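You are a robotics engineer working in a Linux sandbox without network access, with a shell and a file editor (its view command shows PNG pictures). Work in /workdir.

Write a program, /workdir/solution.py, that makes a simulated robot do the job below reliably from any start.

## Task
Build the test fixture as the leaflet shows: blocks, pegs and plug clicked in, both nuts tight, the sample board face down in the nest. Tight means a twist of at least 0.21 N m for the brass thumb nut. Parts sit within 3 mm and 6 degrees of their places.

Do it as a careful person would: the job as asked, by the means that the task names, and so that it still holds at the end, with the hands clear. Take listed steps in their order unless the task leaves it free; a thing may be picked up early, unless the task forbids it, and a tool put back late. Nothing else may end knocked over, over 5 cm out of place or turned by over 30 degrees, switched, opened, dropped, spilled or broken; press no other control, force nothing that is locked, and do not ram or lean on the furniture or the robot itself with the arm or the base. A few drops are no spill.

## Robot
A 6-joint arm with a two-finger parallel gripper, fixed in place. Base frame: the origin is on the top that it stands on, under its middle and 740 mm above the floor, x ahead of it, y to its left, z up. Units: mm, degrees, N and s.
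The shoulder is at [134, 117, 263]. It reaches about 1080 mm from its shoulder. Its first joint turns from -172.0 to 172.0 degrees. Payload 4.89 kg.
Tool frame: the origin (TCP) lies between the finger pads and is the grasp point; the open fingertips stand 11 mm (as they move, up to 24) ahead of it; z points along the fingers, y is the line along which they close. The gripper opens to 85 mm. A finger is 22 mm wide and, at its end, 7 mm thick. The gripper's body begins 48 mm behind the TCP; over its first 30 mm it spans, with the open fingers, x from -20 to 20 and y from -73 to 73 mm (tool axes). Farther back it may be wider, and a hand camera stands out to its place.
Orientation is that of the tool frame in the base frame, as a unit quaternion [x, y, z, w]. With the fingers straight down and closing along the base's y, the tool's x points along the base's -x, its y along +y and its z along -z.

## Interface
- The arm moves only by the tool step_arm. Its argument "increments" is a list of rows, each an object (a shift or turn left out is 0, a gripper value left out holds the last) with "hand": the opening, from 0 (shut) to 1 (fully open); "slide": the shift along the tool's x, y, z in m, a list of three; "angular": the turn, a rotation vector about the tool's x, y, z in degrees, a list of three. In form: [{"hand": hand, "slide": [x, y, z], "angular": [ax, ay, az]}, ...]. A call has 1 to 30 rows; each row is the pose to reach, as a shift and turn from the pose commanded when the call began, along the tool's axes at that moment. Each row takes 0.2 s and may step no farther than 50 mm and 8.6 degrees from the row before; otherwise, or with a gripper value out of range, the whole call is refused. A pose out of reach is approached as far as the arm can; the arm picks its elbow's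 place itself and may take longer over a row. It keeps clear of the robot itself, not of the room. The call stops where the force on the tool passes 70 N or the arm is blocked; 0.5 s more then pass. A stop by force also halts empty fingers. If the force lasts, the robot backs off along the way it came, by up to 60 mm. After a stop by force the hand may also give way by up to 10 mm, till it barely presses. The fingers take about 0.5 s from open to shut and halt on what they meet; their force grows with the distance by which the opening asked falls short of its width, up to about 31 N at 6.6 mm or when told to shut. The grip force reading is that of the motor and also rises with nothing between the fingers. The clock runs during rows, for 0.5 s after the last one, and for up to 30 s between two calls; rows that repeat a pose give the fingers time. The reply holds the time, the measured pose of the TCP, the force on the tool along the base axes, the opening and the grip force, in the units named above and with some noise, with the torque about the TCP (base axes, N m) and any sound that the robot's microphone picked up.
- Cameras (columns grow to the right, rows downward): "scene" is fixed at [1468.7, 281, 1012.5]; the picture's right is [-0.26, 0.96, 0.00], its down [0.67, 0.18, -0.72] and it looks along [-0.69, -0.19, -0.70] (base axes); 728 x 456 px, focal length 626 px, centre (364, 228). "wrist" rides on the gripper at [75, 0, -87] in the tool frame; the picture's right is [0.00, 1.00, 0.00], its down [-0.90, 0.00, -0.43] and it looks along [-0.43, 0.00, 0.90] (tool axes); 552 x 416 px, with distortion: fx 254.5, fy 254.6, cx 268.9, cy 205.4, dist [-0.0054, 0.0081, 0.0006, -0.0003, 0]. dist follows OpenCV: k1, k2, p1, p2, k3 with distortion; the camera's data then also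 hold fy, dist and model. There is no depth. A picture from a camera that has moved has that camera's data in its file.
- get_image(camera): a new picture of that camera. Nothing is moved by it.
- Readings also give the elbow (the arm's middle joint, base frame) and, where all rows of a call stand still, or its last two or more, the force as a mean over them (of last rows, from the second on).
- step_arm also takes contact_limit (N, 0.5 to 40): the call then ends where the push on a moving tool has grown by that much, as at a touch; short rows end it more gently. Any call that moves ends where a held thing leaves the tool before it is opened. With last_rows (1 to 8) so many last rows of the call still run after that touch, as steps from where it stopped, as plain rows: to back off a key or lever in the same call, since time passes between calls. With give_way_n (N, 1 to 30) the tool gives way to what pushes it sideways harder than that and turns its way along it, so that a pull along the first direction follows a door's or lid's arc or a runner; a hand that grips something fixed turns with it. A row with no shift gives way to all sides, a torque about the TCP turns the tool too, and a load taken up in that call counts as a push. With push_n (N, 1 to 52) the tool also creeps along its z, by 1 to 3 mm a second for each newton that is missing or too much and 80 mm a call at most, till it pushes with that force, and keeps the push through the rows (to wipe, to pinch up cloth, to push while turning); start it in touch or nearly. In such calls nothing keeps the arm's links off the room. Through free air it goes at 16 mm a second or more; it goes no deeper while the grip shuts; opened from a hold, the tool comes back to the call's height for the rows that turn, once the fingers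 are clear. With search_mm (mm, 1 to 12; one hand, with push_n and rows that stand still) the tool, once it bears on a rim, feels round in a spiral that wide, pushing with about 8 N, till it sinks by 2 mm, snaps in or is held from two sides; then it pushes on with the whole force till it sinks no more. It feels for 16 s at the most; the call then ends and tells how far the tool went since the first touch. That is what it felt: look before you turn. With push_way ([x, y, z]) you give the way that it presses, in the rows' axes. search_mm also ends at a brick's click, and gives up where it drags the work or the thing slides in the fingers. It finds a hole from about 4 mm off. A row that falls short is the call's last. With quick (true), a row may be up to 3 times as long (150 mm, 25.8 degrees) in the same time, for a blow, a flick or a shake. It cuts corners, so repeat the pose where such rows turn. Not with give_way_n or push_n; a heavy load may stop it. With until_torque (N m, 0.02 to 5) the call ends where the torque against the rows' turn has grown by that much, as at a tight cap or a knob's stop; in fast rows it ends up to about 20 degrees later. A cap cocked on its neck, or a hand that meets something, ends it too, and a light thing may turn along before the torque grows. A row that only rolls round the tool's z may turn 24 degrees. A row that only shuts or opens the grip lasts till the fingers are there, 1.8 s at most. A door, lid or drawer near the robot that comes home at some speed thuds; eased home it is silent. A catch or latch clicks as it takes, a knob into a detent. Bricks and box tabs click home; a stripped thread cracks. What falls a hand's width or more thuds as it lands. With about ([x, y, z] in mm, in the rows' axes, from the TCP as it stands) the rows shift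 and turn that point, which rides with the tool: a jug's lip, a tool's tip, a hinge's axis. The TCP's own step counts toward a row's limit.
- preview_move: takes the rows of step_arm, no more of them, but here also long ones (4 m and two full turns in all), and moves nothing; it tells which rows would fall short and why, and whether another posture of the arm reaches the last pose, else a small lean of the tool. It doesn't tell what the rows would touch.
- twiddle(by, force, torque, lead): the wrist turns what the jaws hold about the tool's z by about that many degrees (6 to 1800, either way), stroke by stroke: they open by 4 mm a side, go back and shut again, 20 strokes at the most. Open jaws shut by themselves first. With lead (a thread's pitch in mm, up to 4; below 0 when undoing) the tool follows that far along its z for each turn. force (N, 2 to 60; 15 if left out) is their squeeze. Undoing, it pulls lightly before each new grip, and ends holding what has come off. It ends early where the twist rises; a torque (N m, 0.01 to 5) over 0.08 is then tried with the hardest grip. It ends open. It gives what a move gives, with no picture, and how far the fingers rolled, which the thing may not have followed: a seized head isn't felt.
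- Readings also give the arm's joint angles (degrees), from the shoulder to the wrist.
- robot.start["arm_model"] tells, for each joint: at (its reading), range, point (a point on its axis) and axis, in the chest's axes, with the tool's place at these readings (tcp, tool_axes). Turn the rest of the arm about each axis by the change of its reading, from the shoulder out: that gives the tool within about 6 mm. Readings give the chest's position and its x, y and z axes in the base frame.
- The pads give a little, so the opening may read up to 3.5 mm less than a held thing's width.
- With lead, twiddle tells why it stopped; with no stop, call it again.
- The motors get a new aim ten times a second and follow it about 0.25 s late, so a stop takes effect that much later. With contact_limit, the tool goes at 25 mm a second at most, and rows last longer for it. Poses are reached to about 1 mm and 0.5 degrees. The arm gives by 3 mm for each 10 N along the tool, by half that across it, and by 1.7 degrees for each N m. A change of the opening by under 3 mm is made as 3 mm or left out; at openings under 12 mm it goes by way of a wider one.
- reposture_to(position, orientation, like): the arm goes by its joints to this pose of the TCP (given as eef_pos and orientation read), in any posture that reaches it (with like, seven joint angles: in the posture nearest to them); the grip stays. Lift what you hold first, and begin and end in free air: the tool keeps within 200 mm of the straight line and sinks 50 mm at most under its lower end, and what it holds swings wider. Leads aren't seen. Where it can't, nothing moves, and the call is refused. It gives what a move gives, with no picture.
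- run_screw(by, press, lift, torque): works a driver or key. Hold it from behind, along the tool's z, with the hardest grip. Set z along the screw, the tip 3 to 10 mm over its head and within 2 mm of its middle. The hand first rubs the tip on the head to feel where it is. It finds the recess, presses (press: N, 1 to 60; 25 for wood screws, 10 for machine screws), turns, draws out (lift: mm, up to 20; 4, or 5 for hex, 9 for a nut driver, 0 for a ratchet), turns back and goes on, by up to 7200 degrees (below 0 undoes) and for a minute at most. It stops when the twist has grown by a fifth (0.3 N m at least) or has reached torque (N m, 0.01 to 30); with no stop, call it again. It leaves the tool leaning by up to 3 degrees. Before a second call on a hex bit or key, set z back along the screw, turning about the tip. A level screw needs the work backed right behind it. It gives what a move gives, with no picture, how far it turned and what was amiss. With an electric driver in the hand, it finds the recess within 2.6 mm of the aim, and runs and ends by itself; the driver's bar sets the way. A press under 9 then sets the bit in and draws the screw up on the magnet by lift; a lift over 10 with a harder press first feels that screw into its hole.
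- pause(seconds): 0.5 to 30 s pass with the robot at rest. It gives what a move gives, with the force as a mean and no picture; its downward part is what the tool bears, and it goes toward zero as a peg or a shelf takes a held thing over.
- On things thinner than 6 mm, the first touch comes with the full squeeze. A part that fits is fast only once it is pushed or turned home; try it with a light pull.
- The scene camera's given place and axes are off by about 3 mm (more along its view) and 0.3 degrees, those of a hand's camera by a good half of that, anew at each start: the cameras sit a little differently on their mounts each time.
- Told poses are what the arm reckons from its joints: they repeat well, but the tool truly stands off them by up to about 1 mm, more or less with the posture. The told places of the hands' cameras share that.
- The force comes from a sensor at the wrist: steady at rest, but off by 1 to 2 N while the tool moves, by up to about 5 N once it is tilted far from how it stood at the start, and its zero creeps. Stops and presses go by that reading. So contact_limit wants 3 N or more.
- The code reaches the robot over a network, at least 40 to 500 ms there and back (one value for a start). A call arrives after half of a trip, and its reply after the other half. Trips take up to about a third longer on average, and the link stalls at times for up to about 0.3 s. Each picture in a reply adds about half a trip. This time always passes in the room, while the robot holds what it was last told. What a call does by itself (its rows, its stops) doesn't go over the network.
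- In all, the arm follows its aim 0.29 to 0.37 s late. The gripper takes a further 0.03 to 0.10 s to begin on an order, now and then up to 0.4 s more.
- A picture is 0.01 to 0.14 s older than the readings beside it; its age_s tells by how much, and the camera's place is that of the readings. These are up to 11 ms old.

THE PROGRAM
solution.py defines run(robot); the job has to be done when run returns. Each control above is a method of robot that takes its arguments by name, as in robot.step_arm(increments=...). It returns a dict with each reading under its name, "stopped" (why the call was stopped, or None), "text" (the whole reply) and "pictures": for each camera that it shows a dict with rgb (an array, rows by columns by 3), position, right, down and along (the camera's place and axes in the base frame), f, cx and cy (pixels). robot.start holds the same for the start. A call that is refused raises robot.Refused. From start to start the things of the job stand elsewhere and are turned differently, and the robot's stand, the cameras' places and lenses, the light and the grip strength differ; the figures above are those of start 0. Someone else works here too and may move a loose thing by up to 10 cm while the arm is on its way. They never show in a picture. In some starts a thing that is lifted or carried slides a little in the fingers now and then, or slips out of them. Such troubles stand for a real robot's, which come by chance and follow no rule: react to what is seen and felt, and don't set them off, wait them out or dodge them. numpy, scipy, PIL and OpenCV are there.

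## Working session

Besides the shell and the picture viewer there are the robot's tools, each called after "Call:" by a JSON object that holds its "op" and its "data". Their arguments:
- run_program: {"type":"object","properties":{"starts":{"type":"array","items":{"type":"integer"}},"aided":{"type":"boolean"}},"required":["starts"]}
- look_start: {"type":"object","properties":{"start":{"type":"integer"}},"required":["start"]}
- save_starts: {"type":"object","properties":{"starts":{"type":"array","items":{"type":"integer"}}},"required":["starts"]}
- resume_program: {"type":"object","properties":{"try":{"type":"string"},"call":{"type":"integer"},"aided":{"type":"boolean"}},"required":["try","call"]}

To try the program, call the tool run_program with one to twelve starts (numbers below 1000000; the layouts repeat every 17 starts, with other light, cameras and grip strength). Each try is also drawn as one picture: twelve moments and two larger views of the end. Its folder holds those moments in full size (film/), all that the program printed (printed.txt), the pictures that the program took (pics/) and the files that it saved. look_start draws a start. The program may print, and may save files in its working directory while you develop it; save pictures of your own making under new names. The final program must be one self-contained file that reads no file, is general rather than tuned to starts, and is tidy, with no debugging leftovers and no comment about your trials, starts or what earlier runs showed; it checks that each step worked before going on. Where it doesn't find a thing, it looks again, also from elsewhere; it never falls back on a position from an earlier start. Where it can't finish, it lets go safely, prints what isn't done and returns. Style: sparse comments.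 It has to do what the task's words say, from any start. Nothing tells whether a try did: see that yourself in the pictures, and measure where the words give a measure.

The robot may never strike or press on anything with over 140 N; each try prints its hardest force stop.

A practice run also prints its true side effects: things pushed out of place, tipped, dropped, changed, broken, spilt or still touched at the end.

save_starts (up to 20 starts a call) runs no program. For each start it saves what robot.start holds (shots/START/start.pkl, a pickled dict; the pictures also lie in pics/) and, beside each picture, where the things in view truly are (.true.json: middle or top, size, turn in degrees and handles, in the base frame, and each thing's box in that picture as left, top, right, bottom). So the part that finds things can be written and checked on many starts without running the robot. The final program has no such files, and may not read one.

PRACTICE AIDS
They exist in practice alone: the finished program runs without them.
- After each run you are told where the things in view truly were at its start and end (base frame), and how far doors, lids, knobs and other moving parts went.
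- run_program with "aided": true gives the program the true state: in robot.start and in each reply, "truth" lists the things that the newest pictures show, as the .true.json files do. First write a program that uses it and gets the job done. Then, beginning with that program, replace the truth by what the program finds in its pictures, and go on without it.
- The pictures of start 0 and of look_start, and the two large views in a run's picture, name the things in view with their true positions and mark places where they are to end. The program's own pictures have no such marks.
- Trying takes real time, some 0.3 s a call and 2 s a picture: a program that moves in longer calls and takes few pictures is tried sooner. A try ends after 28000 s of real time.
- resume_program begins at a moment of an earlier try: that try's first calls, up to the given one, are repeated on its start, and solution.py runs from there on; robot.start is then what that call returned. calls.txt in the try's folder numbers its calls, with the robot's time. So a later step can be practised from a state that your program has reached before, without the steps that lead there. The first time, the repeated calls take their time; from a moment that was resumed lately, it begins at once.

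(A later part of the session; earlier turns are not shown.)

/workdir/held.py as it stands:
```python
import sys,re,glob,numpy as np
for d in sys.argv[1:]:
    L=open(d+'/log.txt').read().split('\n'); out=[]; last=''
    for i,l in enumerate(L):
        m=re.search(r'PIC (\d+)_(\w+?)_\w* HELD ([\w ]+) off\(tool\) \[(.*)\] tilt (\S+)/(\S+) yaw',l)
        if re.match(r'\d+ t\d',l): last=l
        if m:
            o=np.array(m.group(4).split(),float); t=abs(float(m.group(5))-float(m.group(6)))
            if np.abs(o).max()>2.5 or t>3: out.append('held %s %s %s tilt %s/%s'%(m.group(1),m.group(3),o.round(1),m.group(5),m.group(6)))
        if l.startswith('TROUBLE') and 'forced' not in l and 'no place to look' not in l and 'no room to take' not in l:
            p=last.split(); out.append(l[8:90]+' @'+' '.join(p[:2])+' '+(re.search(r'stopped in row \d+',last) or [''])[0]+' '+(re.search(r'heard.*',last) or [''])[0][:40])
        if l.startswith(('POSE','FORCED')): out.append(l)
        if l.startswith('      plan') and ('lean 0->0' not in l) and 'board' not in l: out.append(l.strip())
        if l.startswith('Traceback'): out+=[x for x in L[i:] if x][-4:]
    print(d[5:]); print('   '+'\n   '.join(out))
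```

```bash
cd /workdir && cat src/d_pose.py src/e_bench.py
```

```text
# ---------------------------------------------------------------- a part's pose from its colours

# the colour of each prism in a part's shape; the row of pins has none, one sees through it
LOOKS = {'red': ('red', 'black', None), 'yellow': ('yellow', 'black', None), 'blue': ('blue', 'black', None),
         'coupler': ('grey', 'black', 'orange'), 'plug': ('plug', 'black', 'plug'), 'peg': ('white',) * 3,
         'spring': ('spring',), 'nut': ('nut', 'nut'), 'board': ('face', 'face', 'any', 'black'),
         'plate': ('dark', 'white', 'orange', 'dark')}
BORES = {'nut': [disc(8, 0, 15)], 'spring': [disc(9.5, 0, SPRING_HIGH)]}
EDGE_WEIGHT = 4
DIRECTIONS = skin(((-3, -3, -3), (3, 3, 3)), 1) / norm(skin(((-3, -3, -3), (3, 3, 3)), 1), axis=1, keepdims=True)


@lru_cache(maxsize=None)
def patches(kind):
    """Small patches of a part's surface: places, normals times area, colours, and the directions they show from."""
    spacing = {'plate': 9, 'board': 4.5, 'plug': 3.6}.get(kind, 2.8)
    places, normals, colours = [], [], []
    for (x, y, z0, z1, lx, ly, round_), colour in zip(SHAPES[kind], LOOKS[kind]):
        size = np.array([lx, ly, z1 - z0])
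        for axis, side in product(range(3) if colour not in (None, 'any') else (), (-1, 1)):
            ticks = [(np.arange(n) + 0.5) * 2 / n - 1 for n in np.ceil(size / spacing)]
            ticks[axis] = [side]
            unit = np.array(list(product(*ticks)), float)
            normal = np.eye(3)[[axis] * len(unit)] * side * np.prod(size) / size[axis] / len(unit)
            if round_:
                shrink = (np.abs(unit[:, :2]).max(axis=1) + 1e-9) / (norm(unit[:, :2], axis=1) + 1e-9)
                unit[:, :2] *= shrink[:, None]
                normal = (normal if axis == 2 else unit * (1, 1, 0) * norm(normal[0])) * shrink[:, None] ** 2
            places.append(unit * size / 2 + (x, y, (z0 + z1) / 2))
            normals.append(normal)
            colours += ['back' if colour == 'face' and (axis, side) == (2, -1) else colour] * len(unit)
    places = np.vstack(places)
    return places, np.vstack(normals), np.array(colours), shown_from(kind, places)


@lru_cache(maxsize=None)
def creases(kind):
    """Short pieces of a part's edges: their middles, their spans, and the directions they show from."""
    spacing, pieces = {'plate': 9, 'board': 4.5}.get(kind, 3), []
    for x, y, z0, z1, lx, ly, round_ in [solid for solid, colour in zip(SHAPES[kind], LOOKS[kind]) if colour] + BORES.get(kind, []):
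        angle = np.linspace(0, 2 * np.pi, 17) if round_ else np.pi * np.arange(1, 10, 2) / 4
        rim = np.c_[np.cos(angle), np.sin(angle)] * (lx, ly) / (2 if round_ else 2 ** 0.5) + (x, y)
        low, high = (np.c_[rim, np.full(len(rim), z)] for z in (z0, z1))
        edges = [*zip(high, high[1:]), *zip(low, low[1:]), *zip(low[1:], () if round_ else high[1:])]
        for a, b in edges if z1 - z0 > 3 else edges[:len(rim) - 1]:
            count = int(np.ceil(norm(b - a) / spacing))
            pieces += [(a + (b - a) * (k + 0.5) / count, (b - a) / count) for k in range(count)]
    places, spans = np.array(pieces).transpose(1, 0, 2)
    return places, spans, shown_from(kind, places)


def shown_from(kind, places):
    solids = [column[[colour is not None for colour in LOOKS[kind]]] for column in solids_of({kind: np.eye(4)})]
    rays = DIRECTIONS[:, None] * np.geomspace(1, 30, 10)[:, None]
    return np.array([distances((places[:, None] + ray).reshape(-1, 3), *solids).min(axis=0).reshape(len(places), -1).min(axis=1)
                     for ray in rays]) > -0.1


def edge_agreement(views, kind, poses):
    """For each pose: the length of the part's edges that the pictures show, and the length that they should."""
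    places, spans, shown = creases(kind)
    right, whole = np.zeros(len(poses)), np.zeros(len(poses))
    turned = poses[:, :3, :3].transpose(0, 2, 1)
    for view in views:
        eye = (turned @ (view.pose[:3, 3] - poses[:, :3, 3])[..., None])[..., 0]
        pixels = view.project(places @ turned + poses[:, None, :3, 3])
        du, dv = np.moveaxis(view.project((places + spans) @ turned + poses[:, None, :3, 3]) - pixels, -1, 0)
        length, seen = np.hypot(du, dv) + 1e-6, shown[np.argmax(eye @ DIRECTIONS.T, axis=1)]
        cosine, sine = np.moveaxis(view.pick(view.grain(), pixels), -1, 0)
        right += (seen * ((du * du - dv * dv) * cosine + 2 * du * dv * sine) / length).sum(axis=1)
        whole += (seen * length * view.shows(pixels)).sum(axis=1)
    return right, whole


def agreement(views, kind, poses):
    """For each pose: the picture area where the part's colours are right less that where they are wrong, and the sum."""
    places, normals, colours, shown = patches(kind)
    right, whole = np.zeros(len(poses)), np.zeros(len(poses))
    turned = poses[:, :3, :3].transpose(0, 2, 1)
    for view in views:
        eye = (turned @ (view.pose[:3, 3] - poses[:, :3, 3])[..., None])[..., 0]
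        facing = np.maximum(eye @ normals.T - (places * normals).sum(axis=1), 0)
        area = facing * shown[np.argmax(eye @ DIRECTIONS.T, axis=1)] * view.focal.prod()
        area /= ((eye ** 2).sum(axis=1)[:, None] - 2 * eye @ places.T + (places ** 2).sum(axis=1)) ** 1.5
        pixels = view.project(places @ turned + poses[:, None, :3, 3])
        for colour in set(colours):
            these = colours == colour
            vote = view.pick(view.votes(colour), pixels[:, these])
            if colour == 'white':
                # only faces that look up are brighter than the table
                area[:, these] *= np.clip(poses[:, 2, :3] @ normals[these].T / norm(normals[these], axis=1) * 2, 0.05, 1)
            right += (area[:, these] * vote).sum(axis=1)
        whole += (area * view.shows(pixels)).sum(axis=1)
    return right, whole


def climb(views, kind, poses, spread, rounds=12, brood=30):
    """Improves each pose by random steps about the part's middle, of about `spread` (mm, degrees) at first.

    Returns the poses, best first, their scores, and their qualities: 1.5 or more for a part in plain view.
    """
    random, middle = np.random.default_rng(0), middle_of(kind)
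    for scale in np.geomspace(1, 0.06, rounds):
        steps = random.normal(size=(len(poses), brood, 6)) * spread * scale
        steps[:, 0] = 0
        steps[:, 1::3, :3] *= 0.2
        steps[:, 2::3, 3:] *= 0.2
        slides, spins = steps.reshape(-1, 2, 3).transpose(1, 0, 2)
        tries = np.repeat(poses, brood, axis=0)
        centres = tries[:, :3, :3] @ middle + tries[:, :3, 3] + slides
        tries[:, :3, :3] = Rotation.from_rotvec(spins, degrees=True).as_matrix() @ tries[:, :3, :3]
        tries[:, :3, 3] = centres - tries[:, :3, :3] @ middle
        (colour, area), (edge, length) = agreement(views, kind, tries), edge_agreement(views, kind, tries)
        score = colour + EDGE_WEIGHT * edge
        best = np.arange(len(poses)) * brood + score.reshape(-1, brood).argmax(axis=1)
        poses = tries[best]
    best = best[np.argsort(-score[best])]
    return tries[best], score[best], (colour / np.maximum(area, 30) + EDGE_WEIGHT * edge / np.maximum(length, 30))[best]


def stances(kind):
    """The ways a part can rest on a level top, the wanted one first, with its middle over the origin."""
    ways = [np.eye(4), turn('y', 90), turn('y', -90), turn('x', 90), turn('x', -90), turn('x', 180)]
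    ways = {'plate': ways[:1], 'board': [FACE_DOWN, ways[0]], 'spring': ways[:2], 'nut': [ways[0], ways[1], ways[5]],
            'peg': [ways[0], ways[1], ways[5]]}.get(kind, ways)
    return [shift(*-apply(way, middle_of(kind))[:2], -apply(way, part_points(kind))[:, 2].min()) @ way for way in ways]


def pose_near(views, kind, point, floors, seats=()):
    """The pose of a part whose middle is near the point, and its quality.

    It is likely to rest on one of the floors or to sit in one of the seats, but may lean on something.
    """
    def search(poses, spread):
        poses = poses[np.argsort(-agreement(views, kind, poses)[0])]
        for count, scale, rounds, brood in ((150, 1, 5, 8), (24, 0.6, 8, 14), (4, 0.3, 10, 30)):
            poses, score, quality = climb(views, kind, poses[:count], np.array(spread) * scale, rounds, brood)
        return poses, score[0], quality[0]

    resting = [flat(*point[:2], yaw, floor) @ way for floor in floors for way in stances(kind) for yaw in range(0, 360, 15)]
    resting = search(np.array(resting + list(seats)), (5, 5, 0, 0, 0, 10))[0]
    _, score, quality = climb(views, kind, resting[:1], np.array((1, 1, 1, 0, 0, 1)))
    spins = np.array([nudge(np.r_[0, 0, 0, spin]) for spin in Rotation.random(500, random_state=0).as_rotvec(degrees=True)])
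    leaning = search(np.r_[resting, shift(*point) @ spins @ shift(*-middle_of(kind))], (4, 4, 4, 15, 15, 15))
    return (resting[0], quality[0]) if score[0] > 0.93 * leaning[1] else (leaning[0][0], leaning[2])


def likely_spots(views, kind, around, size, solids):
    """Points just clear of the solids where the views agree on a part's telling colour, best first."""
    colour, radius = CORES[kind][:2]
    x, y = np.meshgrid(*[np.arange(-size, size + 1, 3.0)] * 2)
    grid = np.array([np.stack([x + around[0], y + around[1], 0 * x + z], axis=-1) for z in range(6, 90, 7)])
    score, count = np.zeros(grid.shape[:3]), np.zeros(grid.shape[:3])
    for view in views:
        scale = view.focal[0] / view.pose[2, 3]
        blurred = cv2.GaussianBlur(view.field(colour) * view.free, (0, 0), radius * scale)
        for k, level in enumerate(grid):
            pixels = view.project(level)
            score[k] += view.pick(blurred, pixels)
            count[k] += view.shows(pixels)
    score = (score / (count + 1) * (1 - 0.3 * np.hypot(x, y) / size) - grid[..., 2] / 2000).ravel()
    order = np.argsort(-score)[:min(20000, (score > 0.08).sum())]
    points = grid.reshape(-1, 3)[order]
    points = points[np.abs(distances(points, *solids).min(axis=0) - 15) < 13]
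    while len(points):
        yield points[0]
        points = points[norm(points[:, :2] - points[0, :2], axis=1) > 25]


# ---------------------------------------------------------------- keeping track of the bench

class Bench:
    """Looks at the things and keeps the room's model up to date."""

    def __init__(self, robot):
        self.robot, self.room = robot, Room()
        self.arm, self.at = Arm(robot, self.room), self.room.at
        self.lens_error, self.tint, self.scene_pose = np.zeros(6), None, None
        self.last_seen = {}
        self.in_tray = {name: tray for tray, pockets in POCKETS.items() for name in pockets}

    def snap(self):
        picture = self.robot.get_image(camera='wrist')['pictures']['wrist']
        view = View(picture, self.arm.pose, self.arm.opening)
        if self.tint is None:
            self.tint = tint_of([view.rgb])
        view.correct(self.lens_error)
        view.balance(self.tint)
        return view

    def viewpoint(self, point, distance, headings, tilts=(0, 10, 20, 30, 45)):
        """A free tool pose from which the hand's camera sees the point; headings count from the base's."""
        options = []
        for heading, tilt in product(headings, tilts):
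            tool = turn('z', yaw_of(self.at['base']) + heading) @ DOWN @ turn('y', tilt)
            eye = tool @ LENS @ turn('y', 14)
            goal = shift(*(point - apply(eye, (0, 0, distance)))) @ tool
            options.append((10 * abs(tilt) + self.arm.effort(goal), goal))
        options.sort(key=lambda option: option[0])
        return next((goal for _, goal in options if self.room.clearance([goal], 0) > 10), None)

    def look(self, point, distance, headings=range(0, 360, 45), **options):
        goal = self.viewpoint(point, distance, headings, **options)
        if goal is None:
            raise Trouble('no place to look from')
        self.arm.travel(goal, 0)
        return self.snap()

    def overview(self, x, y=20):
        return self.look(apply(self.at['base'], (x, y, 0)), 440, (90, -90))

    def first_look(self):
        """Finds base and leaflet with the scene camera, then looks closer on the side away from the robot."""
        picture = self.robot.start['pictures']['scene']
        for height in (0, 340, 460, 580):
            if height:
                self.arm.line(raised(self.arm.aim, max(height - self.arm.aim[2, 3], 20)), step=30)
                picture = self.robot.get_image(camera='scene')['pictures']['scene']
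            scene = View(picture)
            base, score = match([scene], PATTERNS['base'], np.eye(4), (1800, 1800), range(0, 180, 5), 5.0)
            if score > 0.7:
                break
        if score < 0.4:
            raise Trouble('the base is not in sight')
        base = base @ turn('z', 0 if inv(base)[1, 3] > 0 else 180)
        self.at['base'] = base = fit_flat([scene], OUTLINES['base'], base, reaches=(8, 6, 3, 2))[0]
        self.at['leaflet'] = leaflet = find_leaflet([scene], base)[0]
        if self.arm.aim[2, 3] < 330:
            self.arm.line(raised(self.arm.aim, 340 - self.arm.aim[2, 3]), step=30)
        for y in range(20, 200, 30):
            goal = self.viewpoint(apply(base, (270 + y, y, 0)), 440, (90, -90))
            if goal is not None and shoulder_gap(leaflet, inverse(goal)[:1]) > 8:
                break
        view = self.overview(270 + y, y)
        seen, quality = fit_flat([view], OUTLINES['base'], base, reaches=(10, 6, 3, 2))
        if quality > 0.6:
            self.at['base'], scene.pose = seen, seen @ inv(base) @ scene.pose
        self.at['leaflet'], self.scene_pose = find_leaflet([scene, view], self.at['base'])[0], scene.pose
        self.find_things([view], ('spring tray', 'plate'), strict=False)
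        return view

    def measure_base(self, far):
        """Measures the base and the hand camera's mounting, and finds the loose things."""
        for x in (0, 60, -60):
            views = [far, self.overview(x)]
            self.at['base'], score = find_base(views[1:], self.at['base'], (120, 120))
            middle = apply(self.at['base'], (0, 0, BASE_TOP))
            close = []
            for heading in (90, 0, 180, -90):
                if len(close) < 3 and self.viewpoint(middle, 230, (heading,), (-10, 0)) is not None:
                    close.append(self.look(middle, 230, (heading,), tilts=(-10, 0)))
            views.append(self.overview(-270))
            self.tint = tint_of([view.rgb for view in views])
            for view in views:
                view.balance(self.tint)
            self.at['base'], self.lens_error, quality = calibrate(views + close, self.at['base'])
            if score > 0.7 and quality > 0.7:
                return views
        raise Trouble('the base could not be measured')

    def find_things(self, views, names, strict=True):
        for name in names:
            others = [other for other in ('base', 'spring tray', 'block tray') if other != name]
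            period = 360 if name in ('plate', 'board') else 180
            pose, score = match(views, PATTERNS[name], self.at['base'], (1200, 700), range(0, period, 5), 3.0,
                                self.room.off(others))
            if score > LEAST_SCORE[name]:
                pose = raised(pose, TRAY_TOP + 2) if name == 'board' else pose
                pose = fit_flat(views, OUTLINES[name], pose)[0]
                if name in POCKETS:
                    pose = max((pose, pose @ turn('z', 180)), key=lambda way: self.filling(name, way, views))
                self.move_to(name, pose)
            elif strict:
                raise Trouble(f'the {name} is not in sight')

    def filling(self, tray, pose, views):
        """How well the colours on a tray agree with the parts that should be in it."""
        return sum(np.prod(view.share(CORES[kind_of(name)][0], apply(pose @ shift(*POCKETS[tray][name]), core(name))))
                   for name, holder in self.in_tray.items() if holder == tray for view in views)

    def move_to(self, name, pose):
        self.at[name] = pose
        if name == 'board' and 'rest' not in self.at:
            self.at['rest'] = raised(pose, -pose[2, 3])
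        for part, tray in self.in_tray.items():
            if tray == name:
                self.at[part] = pose @ shift(*POCKETS[tray][part])

    def survey(self, row=20):
        """Views of the whole bench."""
        here, views = apply(inv(self.at['base']), self.arm.aim[:3, 3])[0], []
        for x in sorted((-270, 0, 290), key=lambda x: abs(x - here)):
            with suppress(Trouble):
                views.append(self.overview(x, row))
        return views

    def see_leaflet(self):
        scene = View(self.robot.get_image(camera='scene')['pictures']['scene'])
        scene.pose = self.scene_pose
        pose, quality = find_leaflet([scene], self.at['base'])
        if quality > 0.55 and apart(pose, self.at['leaflet']) > 12:
            self.at['leaflet'] = pose

    def confirm(self, name, view):
        """Corrects a part's pose from a close view; False if it is not where it was."""
        thing = self.in_tray.get(name, name)
        if thing in OUTLINES:
            pose, quality = fit_flat([view], self.outline_of(thing), self.at[thing], reaches=(8, 4, 2, 2))
            if quality > 0.5 and apart(pose, self.at[thing]) < 20:
                self.move_to(thing, pose)
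            elif thing != name:
                return False
        self.prepare([view], name)
        (pose,), _, (quality,) = climb([view], kind_of(name), self.at[name][None], np.array((2, 2, 0, 0, 0, 2)))
        if quality > 0.8 and (thing == 'spring tray' or apart(pose, self.at[name]) > 3.5):
            self.move_to(thing, pose if thing == name else shift(*(pose - self.at[name])[:2, 3]) @ self.at[thing])
        return quality > 0.8

    def prepare(self, views, name):
        """Tells the views what else is in them; a spring must not be hidden with the base's posts."""
        shown = (name, 'base') if kind_of(name) == 'spring' else (name,)
        for view in views:
            view.expect({other: pose for other, pose in self.at.items() if other not in shown})

    def outline_of(self, name):
        return OUTLINES['back' if name == 'board' and self.at[name][2, 2] < 0 else name]

    def look_round(self, point, distance):
        """Slanting views of a point from up to three sides."""
        views = {}
        for tilts, heading in product(((-25,), (-10, 0), (10, 20)), (90, -30, -150, -90, 30, 150)):
            if len(views) < 3 and heading not in views:
                with suppress(Trouble):
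                    views[heading] = self.look(point, distance, (heading,), tilts=tilts)
        return list(views.values())

    def spots(self, name, views, around, size):
        """The points at which a part may be, best first."""
        if name not in OUTLINES:
            points = likely_spots(views, kind_of(name), around, size, self.room.solids())
        else:
            patterns = [PATTERNS[name]] + [board_pattern(up, z) for up in (True, False) for z in (6, 36, 76) if name == 'board']
            found = [match(views, pattern, shift(*around[:2]), (2 * size, 2 * size), range(0, 360, 10), 3.0)
                     for pattern in patterns]
            heights = [pattern[0][1] for pattern in patterns]
            points = [apply(pose, (*middle_of(name)[:2], z)) for (pose, score), z
                      in sorted(zip(found, heights), key=lambda entry: -entry[0][1]) if score > 0.25]
        return list(islice((point for point in points if -225 < apply(inv(self.at['base']), point)[1] < 330), 4))

    def holder_moved(self, name):
        """Looks for the tray that a part should be in; True if it now stands elsewhere."""
        before = self.at[name]
        if name in self.in_tray:
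            self.find_things(self.survey(), [self.in_tray[name]], strict=False)
        return apart(before, self.at[name]) > 4

    def forget(self, name):
        """Takes a part off the map, so that it is looked for anew."""
        self.in_tray.pop(name, None)
        self.last_seen[name] = apply(self.at.pop(name), middle_of(kind_of(name)))

    def locate(self, name, goal):
        """Looks for a part that has fallen or been moved: round the point where it last was, then everywhere."""
        last = self.last_seen[name]
        for size, row in ((130, None), (600, 20), (200, None), (600, -90), (600, 110)):
            around = last if row is None else self.at['base'][:3, 3]
            views = self.look_round(around, size + 70) if row is None else self.survey(row)
            if row is not None:
                self.find_things(views, POCKETS, strict=False)
            self.prepare(views, name)
            for point in self.spots(name, views, around, size):
                close = views if size < 150 and norm((point - last)[:2]) < 30 else self.look_round(point, 180)
                if len(close) > 1 and self.identify(name, close, point, goal):
                    return
        raise Stuck(f'the {name} cannot be found')

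    def identify(self, name, views, point, goal):
        """Notes how a part lies near the point, if it is there."""
        kind = kind_of(name)
        self.prepare(views, name)
        pockets = {tray: self.at[tray] @ shift(*POCKETS[tray][name]) for tray in POCKETS if name in POCKETS[tray]}
        seats = [seat for seat in (*pockets.values(), goal) if seat is not None and norm(seat[:2, 3] - point[:2]) < 25]
        pose, quality = pose_near(views, kind, point, self.room.floors(point), seats)
        gap = distances(apply(pose, part_points(kind, 4)), *self.room.solids()).min()
        if quality < 1.4 or not -10 < gap < 6:
            return False
        self.at[name] = pose
        if name in OUTLINES:
            pose, quality = fit_flat(views, self.outline_of(name), pose)
            self.at[name] = pose if quality > 0.5 else self.at[name]
        for tray, seat in pockets.items():
            if self.sits(name, seat):
                self.at[name], self.in_tray[name] = seat, tray
        return True

    def sits(self, name, place):
        kind, pose = kind_of(name), self.at[name]
        period = {'spring': 1, 'nut': 1, 'peg': 90, 'plate': 360, 'board': 360}.get(kind, 180)
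        return (norm(apply(pose, middle_of(kind)) - apply(place, middle_of(kind))) < 3 and slant(pose, place) < 6
                and abs(wrap(yaw_of(pose) - yaw_of(place), period)) < 6)
```

```bash
cd /workdir && cat src/f_hand.py
```

```text
# ---------------------------------------------------------------- taking and putting down

# width across the jaws, and height of the fingertips over the part's seat
HOLDS = {'red': (44, 2), 'yellow': (44, 2), 'blue': (44, 2), 'coupler': (32, 2), 'plug': (34, 10),
         'peg': (14, 2), 'spring': (16, 9), 'nut': (27.5, 4), 'plate': (14, 16)}
WAYS_ROUND = {'peg': range(0, 360, 90), 'spring': range(0, 360, 30), 'nut': range(0, 360, 30)}


class Grip:
    """A tool pose in a part's frame, with the middle of the fingertips `depth` beyond the point `tips`."""

    def __init__(self, width, tips, yaw=0.0, tilt=0.0, depth=0.0, cost=0.0, aside=0.0):
        self.width, self.cost = width, cost
        self.tool = shift(*tips) @ turn('z', yaw) @ DOWN @ turn('y', tilt) @ shift(aside, 0, depth - tip_ahead(width))

    def suits(self, pose):
        """Whether the hand comes from above and stays over the table for a part in this pose."""
        tool, hand = pose @ self.tool, hand_balls(round(self.width))
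        return tool[2, 2] < -0.45 and abs(tool[2, 1]) < 0.6 and (hand[:, :3] @ tool[2, :3] + tool[2, 3] - hand[:, 3]).min() > 0.7


def upright_grips(kind):
    """The ways to take an upright part from above."""
    width, height = HOLDS[kind]
    if kind == 'plate':
        return [Grip(width, (-50, 0, height), yaw, tilt, cost=abs(tilt))
                for yaw in (90, -90) for tilt in (0, 10, -10, 20, -20)]
    offsets = (0,) if kind in ('spring', 'nut') else (0, 1.5, -1.5, 3, -3, 4.5, -4.5)
    tilts = (0,) if kind == 'nut' else (0, 8, -8, 16, -16, 25, -25)
    return [Grip(width, apply(turn('z', yaw), (offset, 0, height + 11 * abs(np.sin(np.radians(tilt))))), yaw, tilt,
                 cost=abs(tilt) + abs(offset))
            for yaw, offset, tilt in product(WAYS_ROUND.get(kind, (0, 180)), offsets, tilts)]


def board_grips():
    """Across the board's wide part, or from its label end to its notch where it stands out over the rest."""
    across = [Grip(56, (x, 0, 0), yaw, tilt, depth, abs(wrap(tilt, 180)) / 5 + abs(x + 27) / 4 + 2 * (6 - depth))
              for x, yaw, tilt, depth in product((-27, -15, -3), (0, 180), range(-180, 180, 10), (6, 4, 2.5, 1))]
    along = [Grip(51.5, (-16.3, -21, -1), 90 * side, -tilt * side, cost=5 + tilt / 5)
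             for side in (1, -1) for tilt in (15, 22, 30, 38)]
    points = part_points('board')
    return [grip for grip in across + along if apply(inv(grip.tool), points)[:, 2].min() > -42]


@lru_cache(maxsize=None)
def all_grips(kind):
    """The ways to take a part by its body from any side."""
    if kind in ('plate', 'board'):
        return board_grips() if kind == 'board' else upright_grips(kind)
    _, _, z0, z1, lx, ly, round_ = SHAPES[kind][0]
    ways = product(range(0, 360, 30 if round_ else 90), range(0, 360, 10), (5, 3, 1, -1), (0, 3, -3, 6, -6, 8, -8))
    return [Grip(lx if yaw % 180 else ly, (0, 0, (z0 + z1) / 2), yaw, tilt, depth, abs(aside) / 3 - depth, aside)
            for yaw, tilt, depth, aside in ways]


def way_in(tool, length=70):
    return [tool @ shift(z=-back) for back in (0, length / 4, length / 2, length)]


class Hand(Bench):
    """Takes parts, carries them and puts them down."""

    def __init__(self, robot):
        super().__init__(robot)
        self.held = self.grip = self.in_hand = self.taken_from = None

    def plan(self, name, grips, goals):
        """The cheapest grip that is clear at the part and at one of the goals, that goal, and the wrist's posture."""
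        place = self.at[name]
        options = [(grip.cost + 30 * tucked + self.arm.effort(place @ grip.tool, tucked=tucked) / 100, grip, tucked)
                   for grip, tucked in product(grips, (False, True))]
        best, choice = -0.5, None
        for _, grip, tucked in sorted((option for option in options if option[0] < np.inf), key=lambda option: option[0]):
            at_part = self.clear(name, place, grip, 10, tucked, best)
            if at_part <= best + 0.1:
                continue
            efforts = np.array([self.arm.effort(place @ grip.tool, goal @ grip.tool, tucked=tucked) for goal in goals])
            for k in np.argsort(efforts)[:min(16, np.isfinite(efforts).sum())]:
                gap = min(at_part, self.clear(name, goals[k], grip, 6, tucked, best))
                if gap > best + 0.1:
                    best, choice = gap, (grip, goals[k], tucked)
                if gap > 0.8:
                    return choice
        if choice is None:
            raise Cramped(f'no room to take the {name}')
        return choice

    def clear(self, name, place, grip, slack, tucked, least=-0.5):
        """The hand's least gap on its way to a part and up with it; stops early below `least`."""
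        tool = place @ grip.tool
        gap = self.room.clearance([tool], grip.width + slack, None, (name,), tucked)
        if gap <= least:
            return gap
        return min(gap, self.room.clearance(way_in(tool)[1:], grip.width + slack, None, (name,), tucked),
                   self.room.clearance([tool, raised(tool, 70)], grip.width - 2, None, (name,), tucked))

    def fetch(self, name, grips, goals):
        """Looks at a part from close by, takes it and lifts it; returns the goal that suits the grip."""
        for _ in range(5):
            grip, goal, tucked = self.plan(name, grips, goals)
            before = self.at[name]
            self.arm.travel(way_in(before @ grip.tool)[-1], grip.width + 12, tucked)
            if not self.confirm(name, self.snap()):
                raise Lost(f'the {name} is not where it was')
            if apart(before, self.at[name]) < 8 and self.clear(name, self.at[name], grip, 10, tucked) > -0.5:
                break
        else:
            raise Lost(f'the {name} does not stay in one place')
        self.take(name, grip)
        start = self.arm.aim
        self.arm.follow([raised(start, dz) for dz in (3, 6, 10, 14, 20, 30, 45, 60, 70)])
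        return goal

    def take(self, name, grip):
        tool = self.at[name] @ grip.tool
        self.arm.line(tool @ shift(z=-32), opening=grip.width + 10)
        self.arm.settle(tool, contact_limit=8)
        if not self.arm.grasp(grip.width):
            self.arm.set_opening(max(self.arm.opening, grip.width) + 10)
            raise Lost(f'the {name} was not gripped')
        off = between(tool, self.arm.pose)
        self.held, self.grip, self.taken_from = name, grip, self.at.pop(name)
        self.in_hand = inv(grip.tool @ shift(off[0], 0, off[2]) @ turn('y', off[4]))
        self.arm.load = balls(apply(self.in_hand, part_points(kind_of(name))), 0)
        self.in_tray.pop(name, None)

    def let_go(self, place=None, slack=10, back=70):
        if self.held:
            self.at[self.held] = self.arm.pose @ self.in_hand if place is None else place
        self.held = self.arm.load = None
        self.arm.set_opening(self.arm.opening + slack)
        self.back_off(back)

    def back_off(self, length):
        start = self.arm.aim
        self.arm.follow([start @ shift(z=-length * share) for share in (0.05, 0.12, 0.25, 0.45, 0.7, 1)])

    def carry(self, goal, above):
        """Brings the held part over its goal; returns the tool's pose for the part at the goal."""
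        tool = goal @ inv(self.in_hand)
        self.arm.travel(raised(tool, above), tucked=self.arm.tucked)
        return tool

    def set_down(self, goal):
        tool = self.carry(goal, 30)
        if not self.arm.line(raised(tool, 10), step=5, contact_limit=6):
            self.arm.line(raised(tool, -8), step=2, contact_limit=4)
        self.let_go(goal)

    def free_places(self, name, stance):
        """Poses for a part in this stance on bare table; one on its side has its top to the table's edge."""
        kind, base = kind_of(name), self.at['base']
        radius = norm(apply(stance, part_points(kind))[:, :2], axis=1).max()
        grid = np.array(list(product(range(-330, 331, 30), range(-140, 86, 25), [10.0])))
        room = distances(apply(base, grid), *self.room.solids(('table', name))).min(axis=0) - radius
        merit = np.where(room > 12, np.minimum(room, 55) - norm(grid[:, :2] - (0, -125), axis=1) / 12, -np.inf)
        top, places = stance[:2, 2], []
        yaws = range(0, 360, 30) if norm(top) < 0.5 else np.arange(-130, -49, 20) - np.degrees(np.arctan2(*top[::-1]))
        while len(places) < 4 * len(yaws) and merit.max() > -np.inf:
            spot = grid[np.argmax(merit)]
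            places += [base @ flat(*spot[:2], yaw) @ stance for yaw in yaws]
            merit[norm(grid - spot, axis=1) < 70] = -np.inf
        return places

    def put_aside(self):
        """Sets the held part down on a free spot, or else where it came from."""
        name, grip, tucked = self.held, self.grip, self.arm.tucked
        stance = min(stances(kind_of(name)), key=lambda stance: slant(stance, self.taken_from))
        places = sorted(self.free_places(name, stance), key=lambda place: self.arm.effort(place @ grip.tool, tucked=tucked))
        self.set_down(next((place for place in places if self.clear(name, place, grip, 10, tucked) > 0), self.taken_from))
        self.forget(name)

    def regrasp(self, name, wanted):
        """Moves a part to a free spot, in the first of the wanted stances that one grip can give it."""
        grips = [grip for grip in all_grips(kind_of(name)) if grip.suits(self.at[name])]
        for stance in wanted:
            with suppress(Cramped):
                suited = [grip for grip in grips if grip.suits(stance)]
                self.set_down(self.fetch(name, suited, self.free_places(name, stance)))
                return self.forget(name)
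        raise Cramped(f'no room to take the {name}')
```

```bash
cd /workdir && cat src/g_job.py
```

```text
# ---------------------------------------------------------------- the job

PITCH, THREAD_TURN = 1.25, 2100
TIGHT, TIGHT_ENOUGH = 0.38, 0.24


class Job(Hand):
    def __init__(self, robot):
        super().__init__(robot)
        self.leaflet_home, self.done, self.turned = None, [], 0.0

    def push(self, force, search):
        down = self.arm.aim[2, :3] * -1
        options = {'push_way': down.tolist()} if down[2] < 0.999 else {}
        if search:
            options['search_mm'] = search
        self.arm.call([self.arm.aim] * 3, push_n=force, **options)

    def height_over(self, tool):
        return self.arm.pose[2, 3] - tool[2, 3]

    def click_in(self, name, place):
        kind = kind_of(name)
        ways = [place @ turn('z', yaw) for yaw in WAYS_ROUND.get(kind, (0, 180))]
        if kind != 'peg':
            ways = [min(ways, key=lambda way: abs(wrap(yaw_of(way) - yaw_of(self.at[name]))))]
        goal = self.fetch(name, upright_grips(kind), ways)
        for search, force in ((3, 30), (5, 36), (7, 42)):
            tool = self.carry(goal, 30)
            self.arm.settle(raised(tool, TONGUE + 7), contact_limit=10)
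            self.push(force, search)
            if self.arm.heard('snap') and self.height_over(tool) < 7:
                self.let_go(goal, 6)
                return
            self.arm.line(raised(self.arm.aim, 25), step=5)
        raise Trouble(f'the {name} did not click in')

    def lower(self, goal, start, enough, force):
        """Lowers the held part over posts or between guides, feeling for the way if it lands on them."""
        name, tool = self.held, self.carry(goal, start + 15)
        if not self.arm.line(raised(tool, start), step=5, contact_limit=max(force, 6)):
            self.arm.settle(raised(tool, start))
        for search in (2, 3, 5, 0):
            self.arm.line(shift(*self.arm.aim[:2, 3] - tool[:2, 3], -3) @ tool, step=4, contact_limit=force)
            if self.height_over(tool) < enough:
                self.let_go(goal, 8)
                if not (self.confirm(name, self.snap()) and self.sits(name, goal)):
                    raise Lost(f'the {name} does not sit in its place')
                return
            if search:
                self.push(max(force, 5), search)
        self.arm.line(raised(self.arm.aim, start + 15 - self.height_over(tool)), step=5)
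        raise Trouble(f'the {name} did not go down')

    def thread_on(self, name, place, *lowering):
        """Lowers a spring or the plate over the posts."""
        kind = kind_of(name)
        ways = [place @ turn('z', yaw) for yaw in WAYS_ROUND.get(kind, (0,))]
        self.lower(self.fetch(name, upright_grips(kind), ways), *lowering)

    def screw_on(self, name, place):
        goal = self.fetch(name, upright_grips('nut'), [place @ turn('z', yaw) for yaw in WAYS_ROUND['nut']])
        tool = self.carry(goal, 35)
        self.arm.settle(raised(tool, 19), contact_limit=8)
        self.push(6, 2)
        if self.height_over(tool) > 13:
            raise Trouble(f'the {name} did not find its post')
        self.at[name], self.held, self.arm.load, self.turned = goal, None, None, 0.0
        seated = flat(*self.arm.pose[:2, 3], 0, tool[2, 3]) @ DOWN
        for _ in range(3):
            with suppress(Trouble):
                self.tighten(name, seated @ turn('z', -self.arm.joints(seated)[5]))
                if self.turned < 0.6 * THREAD_TURN:
                    break
                return self.let_go()
        raise Stuck(f'the {name} does not run down and get tight')

    def tighten(self, name, seated):
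        """Turns the nut down in strokes; `seated` is the tool on the tight nut, its last joint at 0."""
        def tool(angle):
            return raised(seated, PITCH * (high - angle) / 360) @ turn('z', angle)

        def free(angle):
            gap = self.room.clearance([seated @ turn('z', angle)], width + 10, None, (name,), self.arm.tucked)
            return abs(angle) < 170 and gap > 1

        width, twists, zero = HOLDS['nut'][0], None, None
        low = high = roll = self.arm.joints(self.arm.aim)[5]
        while free(low - 5):
            low -= 5
        while free(high + 5):
            high += 5
        while self.turned < 2 * THREAD_TURN and high - low > 30:
            if zero is None or high - roll < (30 if twists is None else 6):
                self.arm.set_opening(width + 10)
                zero = self.arm.torque[2]
                self.arm.follow([tool(angle) for angle in np.linspace(roll, low, 17)] + [tool(low)])
                zero, roll = (zero + self.arm.torque[2]) / 2, low
                if not self.arm.grasp(width):
                    break
            if twists is None:
                angles = np.linspace(roll, high, int((high - roll) / 16) + 2)[1:]
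                if self.arm.call([tool(angle) for angle in angles], until_torque=0.15):
                    twists = []
            else:
                self.arm.call([tool(roll + 3.5)] * 2)
                twists.append(self.arm.torque[2] - zero)
            before, roll = roll, self.arm.joints(self.arm.aim)[5]
            self.turned += roll - before
            # a weak grip rides over the nut's facets; the peaks of the twist then tell how tight it is
            if twists and (twists[-1] > TIGHT or len(twists) > 36 and sorted(twists)[-3] > TIGHT_ENOUGH):
                return
            if twists and len(twists) > 20 and max(twists) < 0.12:
                twists = None
        raise Trouble(f'the {name} does not get tight')

    # ------------------------------------------------------------ the sample board

    def free_edge(self, grip):
        """A pose for the board on the base, its wide end over the front edge, where the grip can reach it."""
        solids, points = self.room.solids(('base', 'board')), part_points('board')
        for x in (-18, 10, -45, 40, 108):
            edge = self.at['base'] @ flat(x, -65.5, 90, BASE_TOP + 2)
            if (least_gap(solids, balls(np.vstack([apply(raised(edge, dz), points) for dz in (0, 22)]), 0)) > 1
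                    and self.room.clearance(way_in(edge @ grip.tool, 45), 68, without=('board',)) > -1):
                return edge
        raise Stuck('no room to turn the board over')

    def flip_board(self, name):
        """Sets the board on the base's edge, takes it from the side and lays it on the table face down."""
        grip = Grip(56, (-28, 0, 0), 180, 76, 11)
        edge = self.free_edge(grip)
        grips = [other for other in all_grips(name) if other.suits(self.at[name]) and other.suits(edge)]
        self.set_down(raised(self.fetch(name, grips, [raised(edge, 7)]), -7))
        for _ in range(3):
            before = self.at[name]
            self.arm.travel(before @ grip.tool @ shift(z=-45), 68)
            if not self.confirm(name, self.snap()):
                raise Lost('the board is not at the edge')
            if apart(before, self.at[name]) < 5:
                break
        self.take(name, grip)
        self.arm.line(raised(self.arm.aim, 80), step=12)
        arc, resting = self.lay_down_arc()
        self.arm.travel(raised(arc[0], 40))
        self.arm.settle(raised(arc[0], 6), contact_limit=6)
        self.arm.follow(arc + arc[-1:])
        self.let_go(resting, 12)
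        if not self.confirm(name, self.look(resting[:3, 3], 190)):
            raise Lost('the board does not lie face down')

    def lay_down_arc(self):
        """Tool poses that set the coil end on a free spot and pivot the board flat between the fingers."""
        pivot = apply(self.in_hand, (-28, 0, 0))
        options = []
        for x, y, heading in product(range(-90, 91, 30), (-125, -140), range(0, 360, 15)):
            spot = self.at['base'] @ flat(x, y, heading)
            resting = spot @ FACE_DOWN
            boards = [spot @ shift(38, 0, 7) @ turn('y', lean) @ shift(-38) @ turn('x', 180) for lean in np.linspace(45, 9, 20)]
            first = boards[0] @ inv(self.in_hand)
            arc = [shift(*apply(board, (-28, 0, 0))) @ rotation(first) @ turn('y', swing) @ shift(*-pivot)
                   for board, swing in zip(boards, np.linspace(0, 18, 20))]
            options.append((self.arm.effort(first, arc[-1]) / 20 + abs(x) / 30 + abs(y + 125) / 5, arc, resting))
        solids = self.room.solids(('table',))
        for cost, arc, resting in sorted(options, key=lambda option: option[0]):
            if (cost < np.inf and least_gap(solids, balls(apply(resting, part_points('board')), 0)) > 16
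                    and self.room.clearance([raised(arc[0], 40), arc[0], *way_in(arc[-1])], 68, without=('table',)) > 8):
                return arc, resting
        raise Trouble('no room to lay the board down')

    def lay_in_nest(self, name, nest):
        grips = [Grip(56, (-3, 0, 0), yaw, 180 + tilt, depth, abs(tilt) / 10 - depth)
                 for yaw, tilt, depth in product((0, 180), (5, -5, 20, -20), (4.5, 4, 3.5, 3, 2))]
        self.lower(self.fetch(name, grips, [nest]), 22, 5.5, 3)

    # ------------------------------------------------------------ the leaflet

    def leaflet_spot(self, wish, sweep_gap):
        """The place nearest to the wish that the leaflet can be slid to."""
        base, now = self.at['base'], self.at['leaflet']
        foot = apply(inv(EASEL), oblong(420, 192, 4, 0, 0, 96, spacing=15)[:, :3])
        points = np.vstack([part_points('leaflet', 25), foot])
        solids = self.room.solids(('table', 'leaflet'))

        def gap(pose):
            return least_gap(solids, balls(apply(pose, points), 0))

        steps = product(range(-40, 181, 20), range(-40, 181, 20), range(-30, 16, 5))
        for dx, dy, yaw in sorted(steps, key=lambda step: norm(np.array(step) * (1, 1, 3))):
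            middle = wish[:3, 3] + base[:3, :3] @ (dx, dy, 0)
            goal = shift(*middle) @ turn('z', yaw) @ shift(*-wish[:3, 3]) @ wish
            if apply(inv(base) @ goal, foot)[:, 1].max() < 470 and shoulder_gap(goal) > sweep_gap:
                room = 25 if sweep_gap > 0 else 3
                if gap(goal) > room and all(gap(pose) > min(gap(now) - 2, 3) for pose in straight(now, goal, 20, 5)):
                    return goal
        raise Trouble('no room for the leaflet')

    def move_leaflet(self, wish, sweep_gap):
        """Takes the leaflet by its top edge and carries it just over the table."""
        place, goal = self.at['leaflet'], self.leaflet_spot(wish, sweep_gap)
        grips = [(abs(tilt) + self.arm.effort(place @ hold, goal @ hold) / 100, hold)
                 for yaw, tilt in product((0, 180), (0, 15, -15, 30, -30))
                 for hold in [shift(0, 300, -3) @ turn('x', -90) @ Grip(6, (0, 0, -22), yaw, tilt).tool]]
        hold = next((hold for _, hold in sorted(grips, key=lambda option: option[0])
                     if self.room.clearance(way_in(place @ hold, 90) + way_in(goal @ hold, 90), 50, without=('leaflet',)) > 15), None)
        if hold is None:
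            raise Trouble('the leaflet is out of reach')
        self.arm.travel(place @ hold @ shift(z=-90), 50)
        self.arm.line(self.at['leaflet'] @ hold @ shift(z=-45))
        self.arm.settle(self.at['leaflet'] @ hold, contact_limit=5)
        self.arm.set_opening(0)
        if 1 < self.arm.opening < 14:
            for target, options in ((raised(self.arm.aim, 7), {'step': 2}),
                                    (raised(goal @ hold, 7), {'step': 5, 'twist': 1, 'contact_limit': 8})):
                if self.arm.opening > 1:
                    self.arm.line(target, **options)
            self.arm.line(raised(self.arm.aim, (place @ hold - self.arm.aim)[2, 3]), step=2, rest=1)
            self.at['leaflet'] = self.arm.pose @ inv(hold)
        self.let_go(slack=47, back=90)

    def clear_leaflet(self):
        """Moves the leaflet back a little where the arm's shoulder would brush it."""
        for _ in range(4):
            if shoulder_gap(self.at['leaflet']) > 3:
                return
            if self.leaflet_home is None:
                self.leaflet_home = self.at['leaflet']
            self.move_leaflet(self.leaflet_home, 18)
            self.see_leaflet()
        raise Trouble('the leaflet stays in the way')

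    def return_leaflet(self):
        for _ in range(3 * (self.leaflet_home is not None)):
            self.see_leaflet()
            if apart(self.at['leaflet'], self.leaflet_spot(self.leaflet_home, -99)) < 10:
                return
            self.move_leaflet(self.leaflet_home, -99)

    # ------------------------------------------------------------ the whole

    def steps(self):
        """The leaflet's steps in order: the part, how it is fitted, and its place."""
        base = self.at['base']
        plate = base @ shift(NEST_X, 0, BASE_TOP + SPRING_HIGH)
        slot = {name: base @ shift(x, y, BASE_TOP) for name, (x, y, _, _) in SLOTS.items()}
        steps = [(name, self.click_in, slot[name]) for name in ('red', 'yellow', 'blue', 'coupler')]
        steps += [(f'spring {k + 1}', self.thread_on, base @ shift(*post, BASE_TOP), 57, 8, 6)
                  for k, post in enumerate(sorted(THREADED + PLAIN))]
        steps += [('plate', self.thread_on, plate, 40, 9, 8)]
        steps += [(f'nut {k + 1}', self.screw_on, base @ shift(*post, plate[2, 3] + PLATE_THICK))
                  for k, post in enumerate(THREADED)]
        steps += [(f'peg {k + 1}', self.click_in, plate @ shift(*socket, PLATE_THICK)) for k, socket in enumerate(SOCKETS)]
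        return steps + [('plug', self.click_in, slot['plug']),
                        ('board', self.lay_in_nest, plate @ shift(z=PLATE_THICK + 7) @ turn('x', 180))]

    def attempt(self, name, step=None, place=None, *arguments, cramped=0):
        """Does a step; where it goes wrong, the part is put down or found, set right and taken again.

        Without a step, the part is only brought the right way up.
        """
        wanted = stances(kind_of(name))
        for _ in range(12):
            try:
                if self.held:
                    self.put_aside()
                if name not in self.at:
                    self.locate(name, place)
                if step in (self.thread_on, self.lay_in_nest) and self.sits(name, place):
                    return None
                if not cramped and slant(self.at[name], wanted[0]) < 1:
                    return step and step(name, place, *arguments)
                if cramped > 1 and (step or name == 'board'):
                    self.make_room(name)
                elif name == 'board' and not cramped and self.at[name][2, 2] > -0.3:
                    self.flip_board(name)
                else:
                    self.regrasp(name, wanted)
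                cramped = 0
            except Stuck:
                raise
            except Cramped:
                cramped += 1
            except Trouble as trouble:
                self.recover(name, trouble)
        raise Trouble(f'the {name} could not be fitted')

    def recover(self, name, trouble):
        if self.held and isinstance(trouble, Lost):
            self.at[name] = raised(self.arm.pose @ self.in_hand, 10 - (self.arm.pose @ self.in_hand)[2, 3])
            self.held = self.arm.load = None
        if not self.held and self.arm.aim[2, 3] < 110:
            self.back_off(50)
        if name in self.at and not self.holder_moved(name):
            self.forget(name)

    def make_room(self, name):
        """Stands the nearest loose part aside, or else has the part looked at again."""
        near = [other for other in self.at if kind_of(other) in CORES and other not in (name, *self.done)
                and apart(self.at[other], self.at[name]) < 55]
        if near:
            other = min(near, key=lambda other: apart(self.at[other], self.at[name]))
            self.attempt(other, cramped=1)
        self.forget(name)

    def build(self):
        far = self.first_look()
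        self.clear_leaflet()
        views = self.measure_base(far)
        self.find_things(views, ('spring tray', 'block tray', 'plate', 'board'))
        self.attempt('board')
        for name, *step in self.steps():
            self.attempt(name, *step)
            self.done.append(name)

    def leave(self):
        """Puts down what is still held, moves the hand clear and puts the leaflet back."""
        if self.held:
            with suppress(Trouble):
                self.put_aside()
        if self.held or self.arm.aim[2, 3] < 130:
            self.let_go()
        self.return_leaflet()


def run(robot):
    job = Job(robot)
    for part in (job.build, job.leave):
        try:
            part()
        except (Trouble, robot.Refused) as trouble:
            print(f'Stopped: {trouble}.')
    missing = [name for name in (*POCKETS['block tray'], *POCKETS['spring tray'], 'plate', 'board') if name not in job.done]
    print('Not fitted: ' + ', '.join(missing) if missing else 'The fixture is built.')
```

```bash
cd /workdir && export OMP_NUM_THREADS=1 OPENBLAS_NUM_THREADS=1; python held.py runs/034_* 2>&1 | cut -c1-260 | head -90; cat lg.sh
```

```text
034_start107
   held 009 board [-0.7 -0.1  2.4] tilt 4/0
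   FORCED nothing: turned 2184 twist 0.42
   FORCED nothing: turned 2182 twist 0.45
   held 050 board [ 0.   0.1 -2.6] tilt 178/180
034_start112
   FORCED nothing: turned 2217 twist 0.42
   FORCED nothing: turned 2211 twist 0.45
   Lost ('it left the fingers',) travel<carry<click_in @319 t786 stopped in row 13 heard: thud; stopped in row 13: the held
   POSE peg 3 q1.88 [715.  98.  12.] tilt 0 err [ 0.9 -0.9  0. ] true tilt 0 9s
   Lost ('it left the fingers',) travel<carry<click_in @332 t829 stopped in row 6 
   POSE peg 3 q1.84 [705.  90.  12.] tilt 0 err [ 2.  -0.5  0. ] true tilt 0 13s
   Lost ('it left the fingers',) fetch<click_in @345 t874 stopped in row 9 
   POSE peg 3 q1.90 [705.  90.  12.] tilt 0 err [ 1.3 -0.5  0. ] true tilt 0 8s
034_start113
   FORCED nothing: turned 2179 twist 0.41
   FORCED nothing: turned 2204 twist 0.40
034_start114
   FORCED nothing: turned 2187 twist 0.47
   FORCED nothing: turned 2211 twist 0.46
034_start115
   held 015 yellow [0.3 0.2 3.9] tilt 0/0
   held 017 blue [ 0.2 -0.2  3.1] tilt 0/0
   FORCED nothing: turned 2308 twist 0.24
   FORCED nothing: turned 2318 twist 0.11
034_start116
   plan blue 98 w44 cost 17.5 lean 16->16 goal tilt 0  0.6s
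   plan coupler 98 w32 cost 8.0 lean 8->8 goal tilt 0  0.6s
   FORCED nothing: turned 2188 twist 0.49
   FORCED nothing: turned 2212 twist 0.48
   plan peg 2 196 w14 cost 16.0 lean 16->16 goal tilt 0  15.5s
034_start117
   FORCED nothing: turned 2304 twist 0.23
   FORCED nothing: turned 2302 twist 0.21
034_start118
   held 009 board [-0.3  0.5  1.9] tilt 4/0
   Lost ('the plate was not gripped',) take<fetch<thread_on @178 t411  
   POSE plate 3 q2.43 [741. 370.  16.] tilt 0 err [-0.8 -0.1  0. ] true tilt 0 27s
   FORCED nothing: turned 2306 twist 0.27
   FORCED nothing: turned 2319 twist 0.05
034_start119
   held 012 red [1.6 0.2 3.2] tilt 0/0
   FORCED nothing: turned 2183 twist 0.39
   FORCED nothing: turned 2239 twist 0.40
034_start120
   FORCED nothing: turned 2302 twist 0.27
   FORCED nothing: turned 2322 twist 0.19
034_start121
   FORCED nothing: turned 2181 twist 0.43
   FORCED nothing: turned 2179 twist 0.40
034_start122
   Trouble ('the hand ran into something',) push<lower<thread_on @136 t318 stopped in row 3 
   held 025 spring 2 [ 0.4  0.8 -8.6] tilt 0/0
   POSE spring 3 q2.71 [ 479. -102.   11.] tilt 0 err [ 0.4 -0.8  0. ] true tilt 0 14s
   Lost ('the plate was not gripped',) take<fetch<thread_on @198 t448  
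   POSE plate 3 q2.11 [575. 386.  16.] tilt 0 err [ 0. -0.  0.] true tilt 0 25s
   FORCED nothing: turned 2280 twist 0.43
   FORCED nothing: turned 2304 twist 0.38
   plan peg 1 196 w14 cost 16.0 lean 16->16 goal tilt 0  13.4s
   Lost ('it left the fingers',) fetch<click_in @423 t977 stopped in row 9 
   POSE peg 3 q1.81 [818. 244.  18.] tilt 0 err [ 0.3 -0.3  0. ] true tilt 0 6s
#!/bin/sh
grep -v "^ *File\|^    [^ ]\|^     *[~^]*$" runs/$1/log.txt | sed 's/; the commanded pose now.*//; s/the force on the tool changed by as much as was asked/TOUCH/; s/contact_limit/cl/; s/<flip_board//; s/<board_to_edge//; s/<turn_board_over//; s/set_opening/so/; s/, /,/g; s/joints allow a turn[^]]*]//' | cut -c1-${2:-200}
```

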